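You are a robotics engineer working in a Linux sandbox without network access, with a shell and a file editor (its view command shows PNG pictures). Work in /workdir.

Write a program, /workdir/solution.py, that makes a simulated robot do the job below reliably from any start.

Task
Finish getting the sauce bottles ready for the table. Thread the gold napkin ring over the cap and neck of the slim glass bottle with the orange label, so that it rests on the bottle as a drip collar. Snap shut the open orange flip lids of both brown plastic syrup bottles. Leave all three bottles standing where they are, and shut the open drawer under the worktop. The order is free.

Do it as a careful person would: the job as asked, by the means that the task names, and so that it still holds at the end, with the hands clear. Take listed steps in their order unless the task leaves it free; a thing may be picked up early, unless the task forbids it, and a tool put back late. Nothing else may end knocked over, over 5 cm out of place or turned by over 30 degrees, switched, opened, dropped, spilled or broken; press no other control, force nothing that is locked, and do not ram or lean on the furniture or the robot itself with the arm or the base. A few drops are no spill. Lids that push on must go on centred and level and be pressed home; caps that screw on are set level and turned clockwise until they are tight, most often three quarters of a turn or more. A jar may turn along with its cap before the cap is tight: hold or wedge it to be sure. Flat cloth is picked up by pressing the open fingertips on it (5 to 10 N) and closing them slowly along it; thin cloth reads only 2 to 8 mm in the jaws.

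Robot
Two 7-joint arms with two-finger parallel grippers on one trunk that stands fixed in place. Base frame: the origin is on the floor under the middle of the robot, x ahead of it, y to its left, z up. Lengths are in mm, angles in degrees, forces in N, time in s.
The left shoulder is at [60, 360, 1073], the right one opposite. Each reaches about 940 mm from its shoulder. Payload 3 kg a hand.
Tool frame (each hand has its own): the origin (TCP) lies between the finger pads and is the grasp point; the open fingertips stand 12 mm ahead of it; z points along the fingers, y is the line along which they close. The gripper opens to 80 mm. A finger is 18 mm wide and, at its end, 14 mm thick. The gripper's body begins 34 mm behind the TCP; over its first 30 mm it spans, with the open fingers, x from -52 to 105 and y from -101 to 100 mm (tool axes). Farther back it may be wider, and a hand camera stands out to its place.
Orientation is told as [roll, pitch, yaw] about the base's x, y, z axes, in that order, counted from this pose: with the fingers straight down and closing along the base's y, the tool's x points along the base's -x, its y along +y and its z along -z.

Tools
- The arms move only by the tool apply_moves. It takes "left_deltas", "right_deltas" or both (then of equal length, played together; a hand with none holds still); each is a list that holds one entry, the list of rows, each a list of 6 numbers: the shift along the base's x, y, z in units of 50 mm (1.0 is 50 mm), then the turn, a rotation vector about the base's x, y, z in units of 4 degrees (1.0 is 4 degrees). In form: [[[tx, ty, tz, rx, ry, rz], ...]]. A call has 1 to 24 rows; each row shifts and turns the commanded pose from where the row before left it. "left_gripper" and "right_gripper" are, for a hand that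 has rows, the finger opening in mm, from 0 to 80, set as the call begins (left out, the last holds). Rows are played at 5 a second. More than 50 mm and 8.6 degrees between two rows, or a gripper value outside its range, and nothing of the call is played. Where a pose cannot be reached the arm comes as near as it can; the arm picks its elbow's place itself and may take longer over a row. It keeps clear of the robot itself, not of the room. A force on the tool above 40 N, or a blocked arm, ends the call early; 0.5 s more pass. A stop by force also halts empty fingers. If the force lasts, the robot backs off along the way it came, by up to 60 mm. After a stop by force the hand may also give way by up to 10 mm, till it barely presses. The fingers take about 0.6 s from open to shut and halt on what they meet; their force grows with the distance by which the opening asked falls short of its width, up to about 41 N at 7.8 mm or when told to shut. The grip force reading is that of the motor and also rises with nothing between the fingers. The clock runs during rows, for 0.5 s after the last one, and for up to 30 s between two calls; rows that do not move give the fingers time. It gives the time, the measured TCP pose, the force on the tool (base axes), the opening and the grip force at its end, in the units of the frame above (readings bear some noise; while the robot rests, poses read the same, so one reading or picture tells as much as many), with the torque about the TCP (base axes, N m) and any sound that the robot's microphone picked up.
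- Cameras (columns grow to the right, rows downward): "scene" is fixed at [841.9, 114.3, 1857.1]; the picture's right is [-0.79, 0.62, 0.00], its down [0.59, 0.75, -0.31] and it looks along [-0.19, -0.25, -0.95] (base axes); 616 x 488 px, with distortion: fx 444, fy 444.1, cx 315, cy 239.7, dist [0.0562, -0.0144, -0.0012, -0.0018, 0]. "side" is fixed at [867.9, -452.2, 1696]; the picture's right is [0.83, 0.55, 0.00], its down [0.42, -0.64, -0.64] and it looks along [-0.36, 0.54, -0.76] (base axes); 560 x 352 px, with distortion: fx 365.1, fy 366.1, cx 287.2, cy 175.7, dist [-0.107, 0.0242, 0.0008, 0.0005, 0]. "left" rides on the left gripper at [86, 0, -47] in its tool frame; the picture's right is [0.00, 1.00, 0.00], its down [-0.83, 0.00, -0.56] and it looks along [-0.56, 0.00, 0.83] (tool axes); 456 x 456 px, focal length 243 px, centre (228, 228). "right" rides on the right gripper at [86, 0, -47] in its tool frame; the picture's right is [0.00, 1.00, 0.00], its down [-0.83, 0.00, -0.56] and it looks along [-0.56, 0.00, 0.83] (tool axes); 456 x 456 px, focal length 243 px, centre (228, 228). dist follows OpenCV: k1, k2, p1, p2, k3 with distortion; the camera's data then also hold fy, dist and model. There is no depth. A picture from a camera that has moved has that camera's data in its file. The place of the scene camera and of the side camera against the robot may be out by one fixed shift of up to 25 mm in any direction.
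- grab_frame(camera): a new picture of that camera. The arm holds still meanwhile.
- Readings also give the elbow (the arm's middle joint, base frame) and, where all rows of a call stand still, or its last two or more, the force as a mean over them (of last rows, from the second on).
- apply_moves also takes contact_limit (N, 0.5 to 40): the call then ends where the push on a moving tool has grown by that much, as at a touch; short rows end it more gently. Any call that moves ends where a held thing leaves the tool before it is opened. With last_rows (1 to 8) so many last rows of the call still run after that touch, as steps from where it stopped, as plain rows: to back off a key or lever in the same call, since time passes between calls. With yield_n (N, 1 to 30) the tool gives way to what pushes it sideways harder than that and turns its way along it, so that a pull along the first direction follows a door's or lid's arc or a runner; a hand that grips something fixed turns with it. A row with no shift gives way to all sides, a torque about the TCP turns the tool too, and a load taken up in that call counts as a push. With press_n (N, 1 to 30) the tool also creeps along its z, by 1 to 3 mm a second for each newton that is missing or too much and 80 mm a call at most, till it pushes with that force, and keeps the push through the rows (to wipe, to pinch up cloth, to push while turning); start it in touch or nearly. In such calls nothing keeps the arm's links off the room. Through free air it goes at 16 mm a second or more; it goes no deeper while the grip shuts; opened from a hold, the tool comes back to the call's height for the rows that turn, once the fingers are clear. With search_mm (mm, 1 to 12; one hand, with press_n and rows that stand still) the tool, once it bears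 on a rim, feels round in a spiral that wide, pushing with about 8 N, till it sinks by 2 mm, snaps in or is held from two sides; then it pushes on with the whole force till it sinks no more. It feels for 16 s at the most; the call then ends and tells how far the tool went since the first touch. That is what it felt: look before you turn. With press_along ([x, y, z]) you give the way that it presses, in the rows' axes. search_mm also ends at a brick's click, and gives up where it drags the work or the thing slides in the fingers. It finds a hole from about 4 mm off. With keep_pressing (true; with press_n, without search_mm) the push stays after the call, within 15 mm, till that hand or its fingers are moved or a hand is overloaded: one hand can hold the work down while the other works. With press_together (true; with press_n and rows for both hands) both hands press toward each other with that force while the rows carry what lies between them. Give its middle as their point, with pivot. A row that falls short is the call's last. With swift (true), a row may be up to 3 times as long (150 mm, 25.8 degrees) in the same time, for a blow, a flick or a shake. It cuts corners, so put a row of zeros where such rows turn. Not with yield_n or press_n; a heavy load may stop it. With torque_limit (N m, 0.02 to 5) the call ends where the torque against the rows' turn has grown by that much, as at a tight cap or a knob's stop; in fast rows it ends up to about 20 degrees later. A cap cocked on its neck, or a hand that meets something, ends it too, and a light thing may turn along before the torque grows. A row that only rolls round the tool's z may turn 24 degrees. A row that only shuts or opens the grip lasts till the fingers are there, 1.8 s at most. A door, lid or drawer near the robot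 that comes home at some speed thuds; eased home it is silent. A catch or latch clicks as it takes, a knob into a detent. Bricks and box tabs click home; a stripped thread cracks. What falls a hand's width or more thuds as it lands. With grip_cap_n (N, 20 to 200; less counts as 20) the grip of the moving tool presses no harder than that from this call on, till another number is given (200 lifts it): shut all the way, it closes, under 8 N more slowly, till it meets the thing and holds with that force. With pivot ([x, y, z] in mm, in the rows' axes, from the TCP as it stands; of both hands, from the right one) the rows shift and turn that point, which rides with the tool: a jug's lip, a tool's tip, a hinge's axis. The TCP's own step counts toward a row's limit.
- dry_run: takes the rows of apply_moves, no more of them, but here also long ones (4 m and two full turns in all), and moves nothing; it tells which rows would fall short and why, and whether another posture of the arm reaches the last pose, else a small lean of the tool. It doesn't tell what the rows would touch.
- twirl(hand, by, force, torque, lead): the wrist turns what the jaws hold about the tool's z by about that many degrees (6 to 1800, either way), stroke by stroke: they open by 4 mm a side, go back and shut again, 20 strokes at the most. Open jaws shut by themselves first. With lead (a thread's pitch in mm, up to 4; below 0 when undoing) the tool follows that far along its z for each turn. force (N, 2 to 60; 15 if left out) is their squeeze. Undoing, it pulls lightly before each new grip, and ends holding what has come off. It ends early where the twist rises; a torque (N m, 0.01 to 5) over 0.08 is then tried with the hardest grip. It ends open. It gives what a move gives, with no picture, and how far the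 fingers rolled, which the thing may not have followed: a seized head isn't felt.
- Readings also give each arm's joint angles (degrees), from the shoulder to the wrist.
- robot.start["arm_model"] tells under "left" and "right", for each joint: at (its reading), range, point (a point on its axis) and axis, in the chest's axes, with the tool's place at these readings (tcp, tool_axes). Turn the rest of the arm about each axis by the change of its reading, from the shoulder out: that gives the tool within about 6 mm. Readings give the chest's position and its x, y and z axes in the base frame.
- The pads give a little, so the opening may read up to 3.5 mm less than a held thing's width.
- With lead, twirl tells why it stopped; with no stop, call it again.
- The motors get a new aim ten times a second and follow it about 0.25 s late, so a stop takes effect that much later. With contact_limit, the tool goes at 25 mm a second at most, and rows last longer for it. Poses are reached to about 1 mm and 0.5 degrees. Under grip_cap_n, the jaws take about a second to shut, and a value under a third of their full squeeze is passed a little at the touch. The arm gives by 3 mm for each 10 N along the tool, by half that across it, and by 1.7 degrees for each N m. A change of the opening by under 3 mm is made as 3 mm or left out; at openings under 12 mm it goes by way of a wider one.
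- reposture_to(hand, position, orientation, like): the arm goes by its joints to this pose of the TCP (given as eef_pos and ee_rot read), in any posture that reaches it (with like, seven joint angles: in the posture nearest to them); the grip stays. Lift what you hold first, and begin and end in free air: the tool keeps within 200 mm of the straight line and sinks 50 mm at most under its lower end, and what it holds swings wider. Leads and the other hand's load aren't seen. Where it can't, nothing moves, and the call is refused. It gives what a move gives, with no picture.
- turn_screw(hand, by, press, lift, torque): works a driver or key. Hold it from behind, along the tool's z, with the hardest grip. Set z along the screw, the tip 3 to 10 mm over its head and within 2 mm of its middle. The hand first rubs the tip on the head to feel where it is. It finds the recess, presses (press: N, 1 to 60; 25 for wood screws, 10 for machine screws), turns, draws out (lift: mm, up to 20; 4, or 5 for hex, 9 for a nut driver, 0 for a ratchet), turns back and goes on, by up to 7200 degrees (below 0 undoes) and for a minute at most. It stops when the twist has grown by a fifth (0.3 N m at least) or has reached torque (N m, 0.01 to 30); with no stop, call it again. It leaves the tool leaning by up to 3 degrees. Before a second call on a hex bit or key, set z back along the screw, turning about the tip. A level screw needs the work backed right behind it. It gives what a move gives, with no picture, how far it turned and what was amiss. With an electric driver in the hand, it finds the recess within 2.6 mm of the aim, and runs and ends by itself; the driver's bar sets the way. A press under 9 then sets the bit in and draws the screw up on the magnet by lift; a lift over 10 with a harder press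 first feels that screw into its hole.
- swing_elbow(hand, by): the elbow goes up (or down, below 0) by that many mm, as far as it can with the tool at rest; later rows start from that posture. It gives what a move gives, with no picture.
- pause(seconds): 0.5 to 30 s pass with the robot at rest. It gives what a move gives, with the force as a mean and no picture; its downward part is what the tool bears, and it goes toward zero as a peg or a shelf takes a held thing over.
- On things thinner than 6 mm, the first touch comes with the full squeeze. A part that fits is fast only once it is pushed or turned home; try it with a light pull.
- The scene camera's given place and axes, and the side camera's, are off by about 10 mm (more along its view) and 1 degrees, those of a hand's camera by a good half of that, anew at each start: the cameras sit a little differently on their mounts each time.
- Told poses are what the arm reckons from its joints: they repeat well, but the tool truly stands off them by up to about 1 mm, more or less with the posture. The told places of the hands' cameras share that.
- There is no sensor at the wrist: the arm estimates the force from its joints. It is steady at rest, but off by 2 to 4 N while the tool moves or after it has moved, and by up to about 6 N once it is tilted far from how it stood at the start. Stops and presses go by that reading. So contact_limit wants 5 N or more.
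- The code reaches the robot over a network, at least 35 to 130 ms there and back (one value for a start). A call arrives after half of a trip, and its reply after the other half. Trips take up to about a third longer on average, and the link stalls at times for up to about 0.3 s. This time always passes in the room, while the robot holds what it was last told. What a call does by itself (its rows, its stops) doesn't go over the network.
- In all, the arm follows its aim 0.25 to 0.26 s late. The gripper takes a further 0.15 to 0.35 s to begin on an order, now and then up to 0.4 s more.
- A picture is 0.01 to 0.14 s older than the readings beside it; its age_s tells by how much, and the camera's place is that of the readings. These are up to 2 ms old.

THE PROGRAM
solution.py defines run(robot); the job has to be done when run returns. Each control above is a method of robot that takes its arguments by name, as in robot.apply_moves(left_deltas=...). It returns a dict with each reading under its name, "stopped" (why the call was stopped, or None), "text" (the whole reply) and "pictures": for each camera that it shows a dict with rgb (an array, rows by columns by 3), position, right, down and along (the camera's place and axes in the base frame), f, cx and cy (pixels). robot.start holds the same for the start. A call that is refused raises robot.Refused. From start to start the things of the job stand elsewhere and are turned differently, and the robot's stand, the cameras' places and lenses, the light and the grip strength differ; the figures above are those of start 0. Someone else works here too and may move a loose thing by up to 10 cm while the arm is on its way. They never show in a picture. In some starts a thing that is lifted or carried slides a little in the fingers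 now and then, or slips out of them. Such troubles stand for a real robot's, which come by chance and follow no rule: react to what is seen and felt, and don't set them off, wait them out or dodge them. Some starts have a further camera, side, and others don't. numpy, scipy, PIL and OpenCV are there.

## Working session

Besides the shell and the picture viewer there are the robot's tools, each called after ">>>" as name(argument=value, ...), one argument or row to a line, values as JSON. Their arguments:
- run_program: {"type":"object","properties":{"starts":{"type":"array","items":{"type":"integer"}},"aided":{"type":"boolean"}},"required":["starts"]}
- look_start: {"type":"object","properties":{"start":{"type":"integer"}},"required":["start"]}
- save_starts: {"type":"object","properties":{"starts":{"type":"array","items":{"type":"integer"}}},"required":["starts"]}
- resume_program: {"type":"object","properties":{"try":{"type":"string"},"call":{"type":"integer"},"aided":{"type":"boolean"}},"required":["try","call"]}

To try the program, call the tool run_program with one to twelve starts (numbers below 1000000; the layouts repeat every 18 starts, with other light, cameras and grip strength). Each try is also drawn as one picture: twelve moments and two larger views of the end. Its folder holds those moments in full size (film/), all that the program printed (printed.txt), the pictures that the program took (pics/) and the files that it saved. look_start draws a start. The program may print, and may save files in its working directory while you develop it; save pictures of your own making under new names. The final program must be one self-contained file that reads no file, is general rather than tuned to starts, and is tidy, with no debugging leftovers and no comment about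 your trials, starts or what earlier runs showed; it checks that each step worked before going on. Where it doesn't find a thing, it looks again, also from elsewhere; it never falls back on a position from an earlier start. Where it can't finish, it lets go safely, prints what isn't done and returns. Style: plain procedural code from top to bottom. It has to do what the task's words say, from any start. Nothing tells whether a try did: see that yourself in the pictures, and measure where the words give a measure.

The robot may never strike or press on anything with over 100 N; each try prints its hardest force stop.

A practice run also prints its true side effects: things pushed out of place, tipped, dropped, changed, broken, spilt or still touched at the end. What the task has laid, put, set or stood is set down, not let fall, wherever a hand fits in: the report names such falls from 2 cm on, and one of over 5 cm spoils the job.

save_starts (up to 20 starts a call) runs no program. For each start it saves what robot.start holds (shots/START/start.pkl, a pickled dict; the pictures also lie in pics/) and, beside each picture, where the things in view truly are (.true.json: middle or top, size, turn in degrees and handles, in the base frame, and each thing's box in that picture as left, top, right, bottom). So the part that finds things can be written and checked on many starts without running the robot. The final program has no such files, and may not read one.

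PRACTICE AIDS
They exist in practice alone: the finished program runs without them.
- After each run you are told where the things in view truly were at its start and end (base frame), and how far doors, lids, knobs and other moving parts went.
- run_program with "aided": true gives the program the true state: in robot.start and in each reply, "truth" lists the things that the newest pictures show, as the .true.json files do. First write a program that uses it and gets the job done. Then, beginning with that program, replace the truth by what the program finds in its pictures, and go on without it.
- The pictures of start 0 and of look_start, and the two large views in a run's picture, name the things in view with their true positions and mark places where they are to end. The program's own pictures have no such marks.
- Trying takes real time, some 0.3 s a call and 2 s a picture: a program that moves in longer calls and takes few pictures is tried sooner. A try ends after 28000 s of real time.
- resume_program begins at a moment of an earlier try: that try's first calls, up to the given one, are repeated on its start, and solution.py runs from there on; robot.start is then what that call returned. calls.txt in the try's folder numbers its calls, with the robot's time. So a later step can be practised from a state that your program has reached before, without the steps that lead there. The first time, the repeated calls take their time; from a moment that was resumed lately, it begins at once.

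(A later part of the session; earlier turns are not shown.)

```bash
cd /workdir/dev; wc -l p_*.py; cat p_motion.py
```

```text
   95 p_find.py
  338 p_motion.py
  268 p_see.py
  345 p_task.py
   27 p_trace.py
   32 p_truth.py
 1105 total
import itertools

import cv2
import numpy as np
from scipy.optimize import minimize
from scipy.spatial.transform import Rotation

HANDS = ("left", "right")
UP = np.array([0.0, 0.0, 1.0])
FINGERS_DOWN = np.diag([-1.0, 1.0, -1.0])

RING_R, RING_H = 23.0, 28.0
GLASS_H, GLASS_CAP_R, COLLAR_H = 186.0, 14.0, 122.0
SYRUP_H, SYRUP_CAP_R, SYRUP_CAP_H, LID_H = 166.0, 18.5, 14.0, 8.0
# Heights, and the narrow and the wide radius at each.
GLASS_SHAPE = (96, 140, 164, 165, 186), (23, 11, 11, 14, 14), (23, 11, 11, 14, 14)
SYRUP_SHAPE = (105, 130, 150, 176), (23, 19, 19, 19), (36, 27, 19, 19)

# In tool axes: middle, half size, rounding.
HAND_BLOCKS = [(0, 0, -70, 18, 101, 35, 0), (0, 0, -89, 27, 45, 23, 0), (-35, 0, -64, 17, 16, 18, 0),
               (90, 0, -67, 15, 14, 17, 0), (50, 0, -82, 30, 5, 16, 0), (0, 0, -128, 24, 90, 24, 0),
               (0, 0, -135, 44, 18, 23, 0), (0, 0, -135, 35, 35, 23, 0), (0, 0, -205, 0, 0, 50, 47)]
FINGER_BLOCKS = [(7, 1, 9, 7, 11), (12, -15, 10, 8, 5), (17, -28, 11, 9, 8)]
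# Share of the way from wrist to elbow, offset toward the other arm, radius.
FOREARM_BALLS = [(0, 0, 56), (0, 75, 58), (0.2, 80, 52), (0.4, 60, 52), (0.6, 10, 66), (0.8, 0, 70), (1, 0, 90)]

# Ways to take the ring: tilt of the fingers, and how far the TCP stands behind and above its middle.
GRASPS = (45, 4, 7), (50, 3, 7), (40, 6, 8), (36, 6, 8), (36, 6, 12), (55, 6, 8), (58, 8, 8)
RING_OPENING = 62
# In tool axes: the palm's edge, the face of the shut fingers, and the middle of an open pad as its camera sees it.
PALM_EDGE = np.array([17.0, 0.0, -37.0])
FINGER_FACE = np.array([-9.0, 0.0, 6.0])
PAD_MIDDLE = np.array([2.2, 44.6, 0.6])

# Least and most hue (degrees) and saturation, once the picture's colour cast is taken out.
COLOURS = dict(amber=((26.5, 0.71), (36.5, 1)), coral=((15, 0.65), (26, 1)), gold=((33, 0.3), (50, 0.8)))
GRAIN, WINDOW = 0.6, 240      # mm a pixel, and pixels a side, of the cut-out in which an outline is fitted
OUTLINE_COST, GOOD_MATCH = 0.3, 0.5     # shares of a perfect match: what any outline costs, and what is believed

now = {}      # the latest readings
arms = {}     # each arm's joints, rest pose and camera correction
room = {}     # what has been found


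class Trouble(Exception):
    """A step did not work."""


def turn(axes, degrees):
    return Rotation.from_euler(axes, degrees, degrees=True).as_matrix()


def level(degrees):
    return np.array([np.cos(np.radians(degrees)), np.sin(np.radians(degrees)), 0.0])


def bearing(vector):
    return np.degrees(np.arctan2(vector[1], vector[0]))


def wrap(degrees):
    return (degrees + 180) % 360 - 180


def apart(a, b):
    return float(np.hypot(a[0] - b[0], a[1] - b[1]))


def unit(vector):
    return vector / np.linalg.norm(vector)


def attitude(heading, tilt, roll=180):
    """Tool axes with the fingers leaning toward heading; roll 180 puts the camera on top."""
    return turn("z", heading) @ turn("y", -tilt) @ turn("z", roll) @ FINGERS_DOWN


def tool(hand):
    return np.array(now[hand + "_eef_pos"], float), turn("xyz", now[hand + "_ee_rot"]) @ FINGERS_DOWN


def read_arm(start, hand):
    model = start["arm_model"][hand]
    chest, axes = np.array(start["chest position"]), np.array(start["chest axes"]).T
    points = np.array(model["point"]) @ axes.T + chest
    directions = np.array(model["axis"]) @ axes.T
    tcp = axes @ model["tcp"] + chest
    facing = bearing(tcp - points[0])
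    return dict(at=np.array(model["at"]), range=np.array(model["range"]), points=points, shoulder=points[0],
                directions=directions / np.linalg.norm(directions, axis=1)[:, None], tcp=tcp,
                axes=axes @ np.array(model["tool_axes"]).T, outward=1 if hand == "left" else -1,
                facing=facing, resting=False, rolled=False)


def forward(hand, joints):
    """TCP, tool axes, and each joint's point and axis at these joint angles."""
    arm = arms[hand]
    steps = Rotation.from_rotvec(arm["directions"] * np.radians(joints - arm["at"])[:, None]).as_matrix()
    rot, shift, points, axes = np.eye(3), np.zeros(3), [], []
    for point, direction, step in zip(arm["points"], arm["directions"], steps):
        points.append(rot @ point + shift)
        axes.append(rot @ direction)
        shift, rot = shift + rot @ (point - step @ point), rot @ step
    return rot @ arm["tcp"] + shift, rot @ arm["axes"], np.array(points), np.array(axes)


def posture(hand, pos, rot, joints=None):
    """Joint angles for a pose, near the given ones or with the elbow up; None if out of reach."""
    arm = arms[hand]
    low, high = arm["range"][:, 0] + 4, arm["range"][:, 1] - 4
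    low[3] = 29
    if joints is None:
        radial = bearing(pos - arm["shoulder"])
        roll = arm["outward"] * wrap(bearing(rot[:, 1]) - 90 - radial)
        joints = np.array([-arm["outward"] * radial, 15, 0, 105, 0, 45, (roll - 119) % 360 - 241])
    joints = np.clip(joints, low, high)
    miss = np.inf
    for count in range(60):
        p, r, points, axes = forward(hand, joints)
        error = np.r_[pos - p, 200 * Rotation.from_matrix(rot @ r.T).as_rotvec()]
        before, miss = miss, np.linalg.norm(error)
        if miss < 0.5:
            return joints
        if count > 10 and abs(before - miss) < 0.01 * miss:
            break
        jacobian = np.vstack([np.cross(axes, p - points).T, 200 * axes.T])
        damping = (1 + min(8 * miss, 200)) * np.eye(6)
        for _ in range(2):
            step = np.degrees(jacobian.T @ np.linalg.solve(jacobian @ jacobian.T + damping, error))
            jacobian[:, ((joints <= low) & (step < 0)) | ((joints >= high) & (step > 0))] = 0
        joints = np.clip(joints + step * min(1, 20 / max(np.abs(step).max(), 1e-9)), low, high)
    return None


def elbow_swing(hand, joints):
    """How far the elbow stands outward of the upright plane through shoulder and wrist."""
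    points = forward(hand, joints)[2]
    return arms[hand]["outward"] * (points[3] - points[0]) @ level(bearing(points[5] - points[0]) + 90)


def cramped(hand, joints):
    """True near a joint's end or with the elbow far out of line, where the arm may not follow a plan."""
    limits = arms[hand]["range"]
    margins = np.minimum(joints - limits[:, 0], limits[:, 1] - joints)
    return margins[:6].min() < 9 or abs(elbow_swing(hand, joints)) > 80


def disc(radius=1.0, count=24):
    angles = np.arange(count) * 2 * np.pi / count
    return radius * np.c_[np.cos(angles), np.sin(angles), 0 * angles]


def drum(radius, low, high):
    return np.vstack([disc(radius) + low * UP, disc(radius) + high * UP])


def lid_parts(angle):
    """A flip lid and its tab, opened by the angle, from the top of its cap; the hinge lies toward +x."""
    hinge = np.array([SYRUP_CAP_R, 0, 0])
    parts = drum(SYRUP_CAP_R, 0, LID_H), drum(6, 0, 3) - (17, 0, 0)
    return [(points - hinge) @ turn("y", angle).T + hinge + UP for points in parts]


def obstacles(without=None):
    """Points on the skins of the bottles."""
    points = [np.zeros((0, 3))]
    for bottle in room["bottles"]:
        if bottle is without:
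            continue
        heights, narrow, wide = SYRUP_SHAPE if "lid" in bottle else GLASS_SHAPE
        foot, axes = np.r_[bottle["pos"][:2], room["top"]], turn("z", bottle.get("hinge", 0))
        for z in np.arange(heights[-1], 0, -7):
            radii = [np.interp(z, heights, narrow), np.interp(z, heights, wide), 0]
            points.append((disc() * radii + z * UP) @ axes.T + foot)
        points.append(disc(8, 8) + foot + heights[-1] * UP)
        if bottle.get("lid", 0) > 20:
            points.append(np.vstack(lid_parts(bottle["lid"])) @ axes.T + bottle["pos"])
    return np.vstack(points)


def clearance(hand, joints, opening, points, load=0):
    """The least gap from the hand, a ball of radius load in it, and the forearm to the points and the worktop."""
    pos, rot, origins, axes = forward(hand, joints)
    fingers = [(0, side * (opening / 2 + y), z, *size, 0) for side in (-1, 1) for y, z, *size in FINGER_BLOCKS]
    wrist, forearm, inner = origins[5], origins[3] - origins[5], -arms[hand]["outward"] * axes[5]
    links = np.array([[*(wrist + along * forearm + side * inner), r] for along, side, r in FOREARM_BALLS])
    balls = np.c_[(links[:, :3] - pos) @ rot, np.zeros((len(links), 3)), links[:, 3]]
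    shapes = np.vstack([HAND_BLOCKS, fingers, balls, (0, 0, 6, 0, 0, 0, load)])
    near = (points[(points[:, 2] > pos[2] - 45) & (np.linalg.norm(points - pos, axis=1) < 550)] - pos) @ rot
    outside = np.maximum(np.abs(near[:, None] - shapes[:, :3]) - shapes[:, 3:6], 0)
    gaps = np.sqrt(np.einsum("ijk,ijk->ij", outside, outside)) - shapes[:, 6]
    return min(gaps.min(initial=1e3), (links[:, 2] - links[:, 3]).min() - room["top"] + 15)


def travel_height():
    return room["top"] + GLASS_H + 70


def within_reach(hand, pos, rot):
    """The position, drawn back toward the shoulder as far as the arm needs."""
    pos = np.array(pos, float)
    for _ in range(40):
        if posture(hand, pos, rot) is not None:
            break
        pos -= 12 * level(bearing(pos - arms[hand]["shoulder"]))
    return pos


def risk(gap):
    return 1200 / (min(gap, 25) + 2) - 1200 / 27


def choose(options, opening, points):
    """The best of the options (hand, rot, path and their cost), counting in tight gaps and a swung elbow."""
    best = None
    for option in sorted(options, key=lambda o: o["cost"]):
        hand, rot, path = option["hand"], option["rot"], option["path"]
        if best is not None and option["cost"] >= best["cost"]:
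            break
        if max(np.linalg.norm(p - arms[hand]["shoulder"]) for p in path) > 945:
            continue
        joints, gap, swing = None, 1e3, 0
        for pos in path:
            joints = posture(hand, pos, rot, joints)
            if joints is None or cramped(hand, joints):
                break
            gap = min(gap, clearance(hand, joints, opening, points))
            swing = max(swing, abs(elbow_swing(hand, joints)))
        else:
            cost = option["cost"] + risk(gap) + swing / 2
            if gap > 1.5 and (best is None or cost < best["cost"]):
                best = dict(option, gap=gap, joints=joints, cost=cost)
    return best


def stances(hand, pos, tilts):
    """Ways to stand the hand, camera on top, at a place: straight out from the shoulder is the cheapest."""
    arm = arms[hand]
    radial = bearing(pos - arm["shoulder"])
    for tilt in tilts:
        for swing in range(-20, 71, 4):
            heading = radial + arm["outward"] * swing
            if abs(wrap(heading - room["inward"])) < 75:
                cost = abs(swing - 4) + 2 * abs(tilt - tilts[0])
                yield dict(hand=hand, heading=heading, tilt=tilt, rot=attitude(heading, tilt), cost=cost)


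def note(reply):
    now.update(reply)
    now["stopped"] = reply["stopped"]
    now["clicked"] = any(line.startswith("heard") and "click" in line for line in reply["text"].split("\n"))


def follow(robot, hand, poses, step=40, grip=None, **limits):
    """Move the tool along straight lines through the poses; True if nothing stopped it."""
    pos, rot = tool(hand)
    rows = []
    for next_pos, next_rot in poses:
        shift = np.asarray(next_pos, float) - pos
        spin = np.degrees(Rotation.from_matrix(next_rot @ rot.T).as_rotvec())
        count = int(np.ceil(max(np.linalg.norm(shift) / step, np.linalg.norm(spin) / 6, 1)))
        rows += [(np.r_[shift / 50, spin / 4] / count).tolist()] * count
        pos, rot = pos + shift, next_rot
    if grip is not None:
        limits[hand + "_gripper"] = grip
    clicked = False
    for first in range(0, len(rows), 24):
        note(robot.apply_moves(**{hand + "_deltas": [rows[first:first + 24]]}, **limits))
        clicked |= now["clicked"]
        if now["stopped"]:
            break
    now["clicked"] = clicked
    trace(hand, poses[-1][0], limits)
    return not now["stopped"]


def move(robot, hand, pos, rot=None, **options):
    return follow(robot, hand, [(pos, tool(hand)[1] if rot is None else rot)], **options)


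def go(robot, hand, pos, rot=None, **options):
    """A move through free air that has to arrive."""
    for _ in range(2):
        if not move(robot, hand, pos, rot, **options):
            raise Trouble("the %s hand met something on its way" % hand)
        if np.linalg.norm(tool(hand)[0] - pos) < 2.5:
            return
    if np.linalg.norm(tool(hand)[0] - pos) > 6:
        raise Trouble("the %s hand fell short of its aim" % hand)


def set_grip(robot, hand, opening, **limits):
    note(robot.apply_moves(**{hand + "_deltas": [[[0] * 6]], hand + "_gripper": opening}, **limits))
    return now[hand + "_gripper_width"]


def swing_to(robot, hand, pos, rot, joints=None):
    """Go by the joints to a pose in free air."""
    joints = posture(hand, pos, rot) if joints is None else joints
    if joints is None:
        raise Trouble("the %s arm cannot take the pose" % hand)
    angles = Rotation.from_matrix(rot @ FINGERS_DOWN).as_euler("xyz", degrees=True)
    note(robot.reposture_to(hand=hand, position=pos.tolist(), orientation=angles.tolist(), like=joints.tolist()))
    trace(hand, pos, 'swing')


def rise(robot, hand, height):
    pos, rot = tool(hand)
    if pos[2] < height - 5:
        target = within_reach(hand, np.r_[pos[:2], height], rot)
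        move(robot, hand, target)


def rest_place(hand):
    return arms[hand]["shoulder"] + 320 * level(arms[hand]["facing"]) + 330 * UP


def rest(robot, hand):
    """Fold the arm away, high and near its shoulder."""
    arm = arms[hand]
    if not arm["resting"]:
        rise(robot, hand, travel_height() + 70)
        swing_to(robot, hand, rest_place(hand), attitude(arm["facing"], 0, 0))
        arm.update(resting=True, rolled=False)


def bring_over(robot, hand, pos, rot, above=0):
    """Put the other arm away and bring this hand over a place, above the bottles."""
    arm = arms[hand]
    rest(robot, HANDS[hand == "left"])
    rolled = rot[:, 0] @ level(bearing(pos - arm["shoulder"])) > 0
    if rolled != arm["rolled"]:
        rise(robot, hand, travel_height() + 70)
        ready = arm["shoulder"] + 520 * level(arm["facing"]) + 220 * UP
        swing_to(robot, hand, ready, attitude(arm["facing"], 45 * rolled, 180 * rolled))
    arm.update(resting=False, rolled=rolled)
    rise(robot, hand, travel_height())
    go(robot, hand, within_reach(hand, np.r_[pos[:2], travel_height() + above], rot), rot)
```

```bash
cd /workdir/dev; cat p_trace.py p_see.py p_find.py
```

```text
import pickle
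LOG=[];TR=open('trace.txt','w')
def say(*a):
    print(*[np.round(x,1).tolist() if isinstance(x,(np.ndarray,float,np.floating)) else x for x in a],file=TR);TR.flush()
def trace(h,target,extra=''):
    q=np.array(now[h+'_joint angles'])
    say('  ',h[0],now['t'],now[h+'_eef_pos'],'err',float(np.linalg.norm(tool(h)[0]-target)),'q',[round(x) for x in q],'sw',round(elbow_swing(h,q)),'F',now[h+'_wrist_force'],'w',now[h+'_gripper_width'],extra or '',(now['stopped'] or '')[:70],[l[:110] for l in now['text'].split('\n') if not l.startswith(('left_','right_','left joints','right joints','t:','chest','stopped'))] or '')
def keep(cam,r):
    import inspect
    tag='>'.join(f.function for f in inspect.stack()[2:5][::-1] if f.function not in('look','run','attempt','<listcomp>'))
    for c in ([cam] if cam else r['pictures']):
        LOG.append((tag if cam else 'start',c,dict(pictures={c:r['pictures'][c]},truth=r.get('truth',[]),shift={h:arms[h].get('camera_shift') for h in arms},state={k:v for k,v in now.items() if k not in('truth','pictures','arm_model')})))
        with open('log.pkl','ab') as f: pickle.dump(LOG[-1],f)
        say('  pic',len(LOG)-1,c,tag)
    return r
def check(thing):
    name=dict(syrup_shape='flip lid',glass_shape='tangy sauce bottle',ring_shape='napkin ring',handle_shape='top end drawer')[thing['shape'].__name__]
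    out=[]
    for t in LOG[-1][2]['truth']:
        if t['name'].endswith(name):
            a=0
            if 'pivot' in t: left=np.cross(UP,t['axis']);p=np.array(t['pivot'])+19*left-UP;a=np.array([wrap(thing['hinge']-bearing(-left)),thing['lid']-t['now']])
            elif 'handles' in t: p=np.array(t['handles'][0]);a=wrap(thing['inward']-bearing(-np.array(t['axis'])))
            elif 'ring' in name: p=np.array(t['centre']);a=t.get('tilt')
            else: p=np.r_[t['centre'][:2],1096]
            out.append((np.linalg.norm(thing['pos']-p),thing['pos']-p,a))
    if out: say('   ERR',name,*min(out,key=lambda o:o[0])[1:])


def round_brush(size):
    return cv2.getStructuringElement(cv2.MORPH_ELLIPSE, (size, size))


def colour_masks(rgb):
    """Where the picture has each colour, out to where it has faded halfway into its surroundings."""
    greys = rgb[(rgb.min(2) > 40) & (rgb.max(2) < 250)]
    rgb = cv2.GaussianBlur(rgb, (0, 0), 0.8) / np.median(greys / greys.mean(1, keepdims=True), 0)
    hsv, warmth = cv2.cvtColor(rgb, cv2.COLOR_RGB2HSV), rgb[..., 0] - rgb[..., 2]
    warm = 2 * warmth > cv2.dilate(warmth, round_brush(9)) + cv2.erode(warmth, round_brush(9))
    masks, taken = {}, np.zeros(warm.shape, np.uint8)
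    for colour, (low, high) in COLOURS.items():
        core = cv2.inRange(hsv, (*low, 35), (*high, 999)) & ~taken
        if colour != "gold":
            core = cv2.morphologyEx(cv2.medianBlur(core, 3), cv2.MORPH_OPEN, round_brush(5))
            taken |= cv2.dilate(core, round_brush(7))
        grown = core | cv2.dilate(cv2.medianBlur(core, 3), round_brush(5)) * warm
        contours = cv2.findContours(grown, cv2.RETR_EXTERNAL, cv2.CHAIN_APPROX_SIMPLE)[0]
        masks[colour] = cv2.drawContours(np.zeros_like(core), contours, -1, 1, cv2.FILLED)
    return masks


def camera_model(picture):
    """The lens matrix and the camera's axes, as rows."""
    lens = np.array([[picture["f"], 0, picture["cx"]], [0, picture.get("fy", picture["f"]), picture["cy"]], [0, 0, 1]])
    return lens, np.array([picture["right"], picture["down"], picture["along"]])


def crossing(origins, directions, weights=None):
    """The point nearest to the lines."""
    weights = np.ones(len(origins)) if weights is None else weights
    across = [weight * (np.eye(3) - np.outer(unit(d), unit(d))) for d, weight in zip(directions, weights)]
    return np.linalg.lstsq(np.vstack(across), np.hstack([a @ o for a, o in zip(across, origins)]), rcond=None)[0]


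def at_height(origin, direction, height):
    return origin + direction * (height - origin[2]) / min(direction[2], -1e-6)


def camera_shift(hand, pictures):
    """How far a hand's camera sits off its told place, in its own axes, from where it sees the open finger pads.

    The pads are what stays dark before every background; the last picture is of the hand's present pose.
    """
    brightest = cv2.GaussianBlur(np.max([picture["rgb"].max(2) for picture in pictures], 0), (0, 0), 1)
    dark = cv2.morphologyEx(np.uint8(brightest < 0.55 * np.median(brightest)), cv2.MORPH_OPEN, round_brush(7))
    _, _, stats, middles = cv2.connectedComponentsWithStats(dark)
    (lens, axes), (pos, rot) = camera_model(pictures[-1]), tool(hand)
    pads = [axes @ (pos + rot @ (PAD_MIDDLE * (1, side, 1)) - pictures[-1]["position"]) for side in (-1, 1)]
    found = [np.argmin(np.linalg.norm(middles - (lens @ pad / pad[2])[:2], axis=1)) for pad in pads]
    shift = crossing(pads, [np.linalg.solve(lens, [*middles[index], 1]) for index in found])
    offsets = pads - shift
    areas = stats[found, cv2.CC_STAT_AREA] * offsets[:, 2] ** 3 / np.linalg.norm(offsets, axis=1) / lens[0, 0] ** 2
    say('calib', hand, len(pictures), shift, areas)
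    return shift if np.linalg.norm(shift) < 35 and all(230 < area < 325 for area in areas) else None


def develop(camera, picture):
    """A picture as a view: the camera's true place, its projection, and the masks of the colours."""
    lens, axes = camera_model(picture)
    rgb = cv2.undistort(picture["rgb"], lens, np.array(picture.get("dist", np.zeros(5))))
    origin = np.array(picture["position"]) + (arms[camera]["camera_shift"] @ axes if camera in HANDS else 0)
    return dict(colour_masks(np.float32(rgb)), camera=camera, origin=origin, matrix=lens @ axes, focal=picture["f"])


def grab(robot, camera):
    return keep(camera, robot.grab_frame(camera=camera))["pictures"][camera]


def look(robot, camera):
    return develop(camera, grab(robot, camera))


def syrup_shape(hinge, lid):
    """Cap and flip lid as convex parts, from the top of the cap."""
    parts = [drum(SYRUP_CAP_R, -SYRUP_CAP_H, 0)] + lid_parts(np.clip(lid, 0, 150))
    return [part @ turn("z", hinge).T for part in parts]


def glass_shape():
    """The top of the cap; its side looks too pale from above."""
    return [drum(GLASS_CAP_R - 1.2, -5, 0)]


def ring_shape(axis=None):
    """The ring from its middle as it stands; with a bearing for its axis, as it lies there on its side."""
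    points = drum(RING_R, 1.5 - RING_H / 2, RING_H / 2 - 1.5)
    return [points if axis is None else points @ turn("yz", (90, axis)).T + (RING_R - RING_H / 2) * UP]


def handle_shape(inward):
    """A T-bar with its stem and rose, from the middle of the bar."""
    bar = drum(6, -32, 32) @ turn("xz", (90, inward)).T
    return [bar] + [part @ turn("yz", (90, inward)).T for part in (drum(5.5, 0, 28), drum(9, 25, 28))]


# What each thing looks like: the widths of its patch of colour, its height over the worktop and how far that may be
# out, its shape, the names of the shape's angles and groups of values from which they are sought.
SYRUP = dict(colour="amber", widths=(25, 100), height=SYRUP_H, leeway=45, shape=syrup_shape, angles=("hinge", "lid"),
             starts=[[(hinge, lid) for hinge in range(0, 360, 20)] for lid in (110, 60, 0)])
GLASS = dict(colour="coral", widths=(15, 50), height=GLASS_H, leeway=45, shape=glass_shape, angles=(), starts=[[()]])
RING = dict(colour="gold", widths=(30, 75), height=RING_H / 2, leeway=45, shape=ring_shape, angles=("axis",),
            starts=[[()], [(axis,) for axis in range(0, 180, 20)]])
UPRIGHT_RING = dict(RING, starts=[[()]])
HANDLE = dict(colour="gold", widths=(45, 95), height=-150, leeway=110, shape=handle_shape, angles=("inward",))


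def blobs(view, colour):
    """The ray through each patch of the colour, and the angle that the patch spans."""
    mask = cv2.morphologyEx(view[colour], cv2.MORPH_CLOSE, round_brush(5))
    for contour in cv2.findContours(mask, cv2.RETR_EXTERNAL, cv2.CHAIN_APPROX_NONE)[0]:
        if cv2.contourArea(contour) > 20:
            rays = np.linalg.solve(view["matrix"], np.c_[contour[:, 0], np.ones(len(contour))].T).T
            rays /= np.linalg.norm(rays, axis=1)[:, None]
            yield unit(rays.mean(0)), 2 * np.linalg.norm(rays - rays.mean(0), axis=1).max()


def fit(view, thing, guess, rises=(0,)):
    """Lay the thing's outline on the edges of its colour near the guess; given several rises, at any height.

    Returns how well it matches (0 to 1), its place and its angles.
    """
    origin, distance = view["origin"], np.linalg.norm(guess - view["origin"])
    along = unit(guess - origin)
    right = unit(np.cross(along, view["matrix"][1]))
    lens = np.array([[distance / GRAIN, 0, WINDOW / 2], [0, distance / GRAIN, WINDOW / 2], [0, 0, 1]])
    matrix = lens @ np.array([right, np.cross(along, right), along])
    mask = cv2.GaussianBlur(np.float32(view[thing["colour"]]), (0, 0), 0.6)
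    mask = cv2.warpPerspective(mask, matrix @ np.linalg.inv(view["matrix"]), (WINDOW, WINDOW),
                               borderMode=cv2.BORDER_REPLICATE)
    width = max(3, 2.5 * distance / view["focal"]) / GRAIN
    edges = mask - cv2.GaussianBlur(mask, (0, 0), width)

    def place(values):
        return at_height(origin, np.linalg.solve(matrix, [*values[:2], 1]), values[2])

    def draw(values):
        """The shape's silhouette, and what a perfect match of it would score."""
        image = np.zeros((WINDOW, WINDOW), np.uint8)
        for part in thing["shape"](*values[3:]):
            pixels = (part + place(values) - origin) @ matrix.T
            hull = cv2.convexHull(np.int32(16 * pixels[:, :2] / np.maximum(pixels[:, 2:], 5)))
            cv2.fillConvexPoly(image, hull, 1, shift=4)
        image = np.float32(image)
        return image, max(np.vdot(image, image - cv2.GaussianBlur(image, (0, 0), width)), 1)

    def misfit(values):
        image, perfect = draw(values)
        return OUTLINE_COST * perfect - np.vdot(edges, image)

    def slide(rise, angles):
        """The best place for the silhouette as it is, and its misfit there."""
        image, perfect = draw(np.r_[WINDOW / 2, WINDOW / 2, guess[2] + rise, angles])
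        scores, margin = cv2.filter2D(edges, -1, image, borderType=cv2.BORDER_CONSTANT), WINDOW // 2 - int(30 / GRAIN)
        _, score, _, corner = cv2.minMaxLoc(scores[margin:-margin, margin:-margin])
        return OUTLINE_COST * perfect - score, np.r_[np.add(corner, margin), guess[2] + rise, angles]

    def refine(first):
        steps = np.diag([3, 3, 4 * (len(rises) > 1)] + [10] * (len(first) - 3))
        steps = steps[steps.any(1)]
        simplex = np.vstack([np.zeros(len(steps)), np.eye(len(steps))])
        result = minimize(lambda amounts: misfit(first + amounts @ steps), simplex[0], method="Nelder-Mead",
                          options=dict(initial_simplex=simplex, xatol=0.03, fatol=1))
        return first + result.x @ steps

    known = [thing[name] for name in thing["angles"] if thing.get(name) is not None]
    fits = []
    for group in thing["starts"] + [[known]] * bool(known):
        slid = sorted((slide(rise, angles) for rise in rises for angles in group), key=lambda s: s[0])
        fits += [refine(first) for _, first in slid[:2]]
    values = min(fits, key=misfit)
    image, perfect = draw(values)
    return np.vdot(edges, image) / perfect, place(values), values[3:]


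def is_another(thing, place):
    return any(bottle is not thing and apart(bottle["pos"], place) < 35 for bottle in room["bottles"])


def sight(view, thing, rises=(0,)):
    """The best good fit of the thing, where it is expected or at a patch of its colour near by; else None."""
    guesses, (least, most) = [thing["pos"]], thing["widths"]
    for ray, span in blobs(view, thing["colour"]):
        place = at_height(view["origin"], ray, thing["pos"][2])
        if 15 < apart(place, thing["pos"]) < 160 and least < span * np.linalg.norm(place - view["origin"]) < most:
            guesses.append(place)
    fits = [fit(view, thing, guess, rises) for guess in guesses]
    say('   sight', thing["shape"].__name__[:-6], *[x for f in sorted(fits, key=lambda f: -f[0])[:3] for x in ('|', round(100 * f[0]), f[1], f[2])])
    return max((f for f in fits if f[0] > GOOD_MATCH and not is_another(thing, f[1])), key=lambda f: f[0], default=None)


def settle(thing, pos, angles):
    """Take over what was seen; a lid that is all but shut does not show where its hinge is."""
    found = dict(itertools.zip_longest(thing["angles"], angles), pos=pos)
    if "hinge" in thing and found["lid"] < 40:
        del found["hinge"]
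    thing.update(found)
    check(thing)


def see(robot, hand, thing):
    """Bring the thing's place and angles up to date from one picture; False if it does not show there."""
    found = sight(look(robot, hand), thing)
    if found:
        settle(thing, *found[1:])
    return bool(found)


def measure(views, thing):
    """Place the thing in height too, from views that were taken apart; False unless they all agree on it."""
    fits = [sight(view, thing, rises=range(-45, 46, 15)) for view in views]
    if not all(fits):
        return False
    pos = crossing([view["origin"] for view in views], [f[1] - view["origin"] for f, view in zip(fits, views)])
    if any(np.linalg.norm(np.cross(pos - f[1], unit(f[1] - view["origin"]))) > 5 for f, view in zip(fits, views)):
        return False
    settle(thing, pos, max(fits, key=lambda f: f[0])[2])
    return True


def see_held(robot, hand, held):
    """The view from the hand, and the middle of the ring in its jaws, in tool axes, sought near held."""
    view, (pos, rot) = look(robot, hand), tool(hand)
    match, place, _ = fit(view, UPRIGHT_RING, pos + rot @ held, rises=range(-24, 9, 4))
    say('   held', round(100 * match), rot.T @ (place - pos), now[hand + "_gripper_width"])
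    check(dict(RING, pos=place))
    return view, rot.T @ (place - pos) if match > GOOD_MATCH else held


def spots(views, thing):
    """Places where patches like the thing's line up in several views, each with those views; the surest first."""
    patches = [(index, ray, span) for index, view in enumerate(views) for ray, span in blobs(view, thing["colour"])]
    if not patches:
        return []
    (owners, rays, spans), (least, most) = map(np.array, zip(*patches)), thing["widths"]
    origins = np.array([views[index]["origin"] for index in owners])
    leeway = np.array([16 if views[index]["camera"] in HANDS else 35 for index in owners])
    groups = []
    for pair in map(list, itertools.combinations(range(len(rays)), 2)):
        if owners[pair[0]] != owners[pair[1]] and rays[pair[0]] @ rays[pair[1]] < 0.98:
            offsets = crossing(origins[pair], rays[pair]) - origins
            sizes = spans * np.einsum("ij,ij->i", offsets, rays)
            misses = np.linalg.norm(np.cross(offsets, rays), axis=1) / leeway
            groups.append((pair, np.exp(-misses ** 2 / 2) * (misses < 2) * (sizes > least) * (sizes < most)))
    places, free = [], np.ones(len(rays))
    while groups := [(pair, votes * free) for pair, votes in groups if (votes * free)[pair].all()]:
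        votes = max(groups, key=lambda group: group[1].sum())[1]
        members = np.flatnonzero(votes)
        place = crossing(origins[members], rays[members], (votes / leeway)[members])
        places.append((place, [views[index] for index in set(owners[members])]))
        free[members] = 0
    return places


def likely_places(views, thing):
    """The spots at the thing's height, with its angles there; those that look most like it first."""
    places = []
    for place, seen_in in spots(views, thing):
        off_level = room["levels"] and abs(place[2] - room["top"] - thing["height"]) > thing["leeway"]
        if not off_level and not is_another(thing, place):
            sharpest = sorted(seen_in, key=lambda view: np.linalg.norm(place - view["origin"]) / view["focal"])[:5]
            fits = sorted((fit(view, thing, place) for view in sharpest), key=lambda f: -f[0])[:3]
            places.append((sum(f[0] for f in fits), place, fits[0][2]))
    places.sort(key=lambda p: -p[0])
    say('likely', thing["shape"].__name__[:-6], *[x for f in places for x in ('|', round(100 * f[0]), f[1], f[2])])
    return [p[1:] for p in places]


def first_views(robot):
    """Fold both arms away, find where their cameras truly sit, and return all that the cameras have shown."""
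    pictures = list(robot.start["pictures"].items())
    for hand in HANDS:
        rest(robot, hand)
        pos, arm = tool(hand)[0], arms[hand]
        for count, (swing, tilt) in enumerate(((-25, 15), (25, 15), (0, 0), (-40, -15), (40, -15), (0, -25))):
            go(robot, hand, pos, attitude(arm["facing"] + swing, tilt, 0), grip=80)
            pictures.append((hand, grab(robot, hand)))
            arm["camera_shift"] = camera_shift(hand, [picture for camera, picture in pictures if camera == hand])
            if count >= 2 and arm["camera_shift"] is not None:
                break
        else:
            raise Trouble("the %s camera does not show its fingers clearly" % hand)
    return [develop(camera, picture) for camera, picture in pictures] + fixed_views(robot)


def fixed_views(robot):
    return [look(robot, camera) for camera in robot.start["pictures"] if camera not in HANDS]


def look_down(robot, thing):
    """Two views of a place from above the bottles, a little apart."""
    hand = min(HANDS, key=lambda h: apart(thing["pos"], arms[h]["shoulder"]) + 60 * arms[h]["resting"])
    heading, views = bearing(thing["pos"] - arms[hand]["shoulder"]), []
    rot = attitude(heading, 40)
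    for side in (-50, 50):
        bring_over(robot, hand, thing["pos"] - 45 * level(heading) + side * level(heading + 90), rot, above=35)
        views.append(look(robot, hand))
    return views


def approach_drawer(robot, handle):
    """Bring a hand down in front of the worktop, where it passes under the other arm; returns it and that place."""
    hand = drawer_hand(handle)
    rest(robot, HANDS[hand == "left"])
    if arms[hand]["rolled"]:
        rest(robot, hand)
    entry = 0.6 * rest_place(hand) + 0.4 * handle["pos"]
    entry[2] = room["top"] + 170
    arms[hand]["resting"] = False
    go(robot, hand, entry, attitude(handle["inward"], 0, 0))
    return hand, entry


def look_at_handle(robot, handle):
    """Two views of the handle from above the level of the worktop."""
    hand, entry = approach_drawer(robot, handle)
    rot, views = attitude(handle["inward"], 0, 0), []
    for side, height in ((50, 120), (-30, 45)):
        place = handle["pos"] - 30 * level(handle["inward"]) + side * level(handle["inward"] + 90)
        go(robot, hand, within_reach(hand, np.r_[place[:2], room["top"] + height], rot), rot)
        views.append(look(robot, hand))
    go(robot, hand, entry)
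    return views


def find(robot, thing, views, inspect=look_down):
    """Inspect each place where the views show something like the thing; failing that, look from other places."""
    lookouts = [known["pos"] for known in [thing] + room["bottles"] if "pos" in known]
    lookouts += [arms[hand]["tcp"] for hand in HANDS]
    tried = []
    while True:
        for place, angles in likely_places(views, thing)[:3]:
            if all(apart(place, other) > 30 for other in tried):
                tried.append(place)
                if not room["levels"]:
                    room["top"] = place[2] - thing["height"]
                settle(thing, place, angles)
                close = inspect(robot, thing)
                views += close
                if measure(close, thing):
                    return
        if not lookouts:
            raise Trouble("it was not found")
        views += look_down(robot, dict(pos=lookouts.pop(0)))


def find_again(robot, thing):
    """Seek a thing on the worktop that is not to be seen where it was."""
    find(robot, thing, look_down(robot, thing) + fixed_views(robot))
    thing["pos"][2] = room["top"] + thing["height"]


def find_bottle(robot, bottle, views):
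    """Find a bottle, and from its height the level of the worktop."""
    find(robot, bottle, views)
    room["bottles"].append(bottle)
    room["levels"].append(bottle["pos"][2] - bottle["height"])
    room["top"] = float(np.median(room["levels"]))
    for known in room["bottles"]:
        known["pos"][2] = room["top"] + known["height"]
    say('top', room["top"], np.array(room["levels"]))
```

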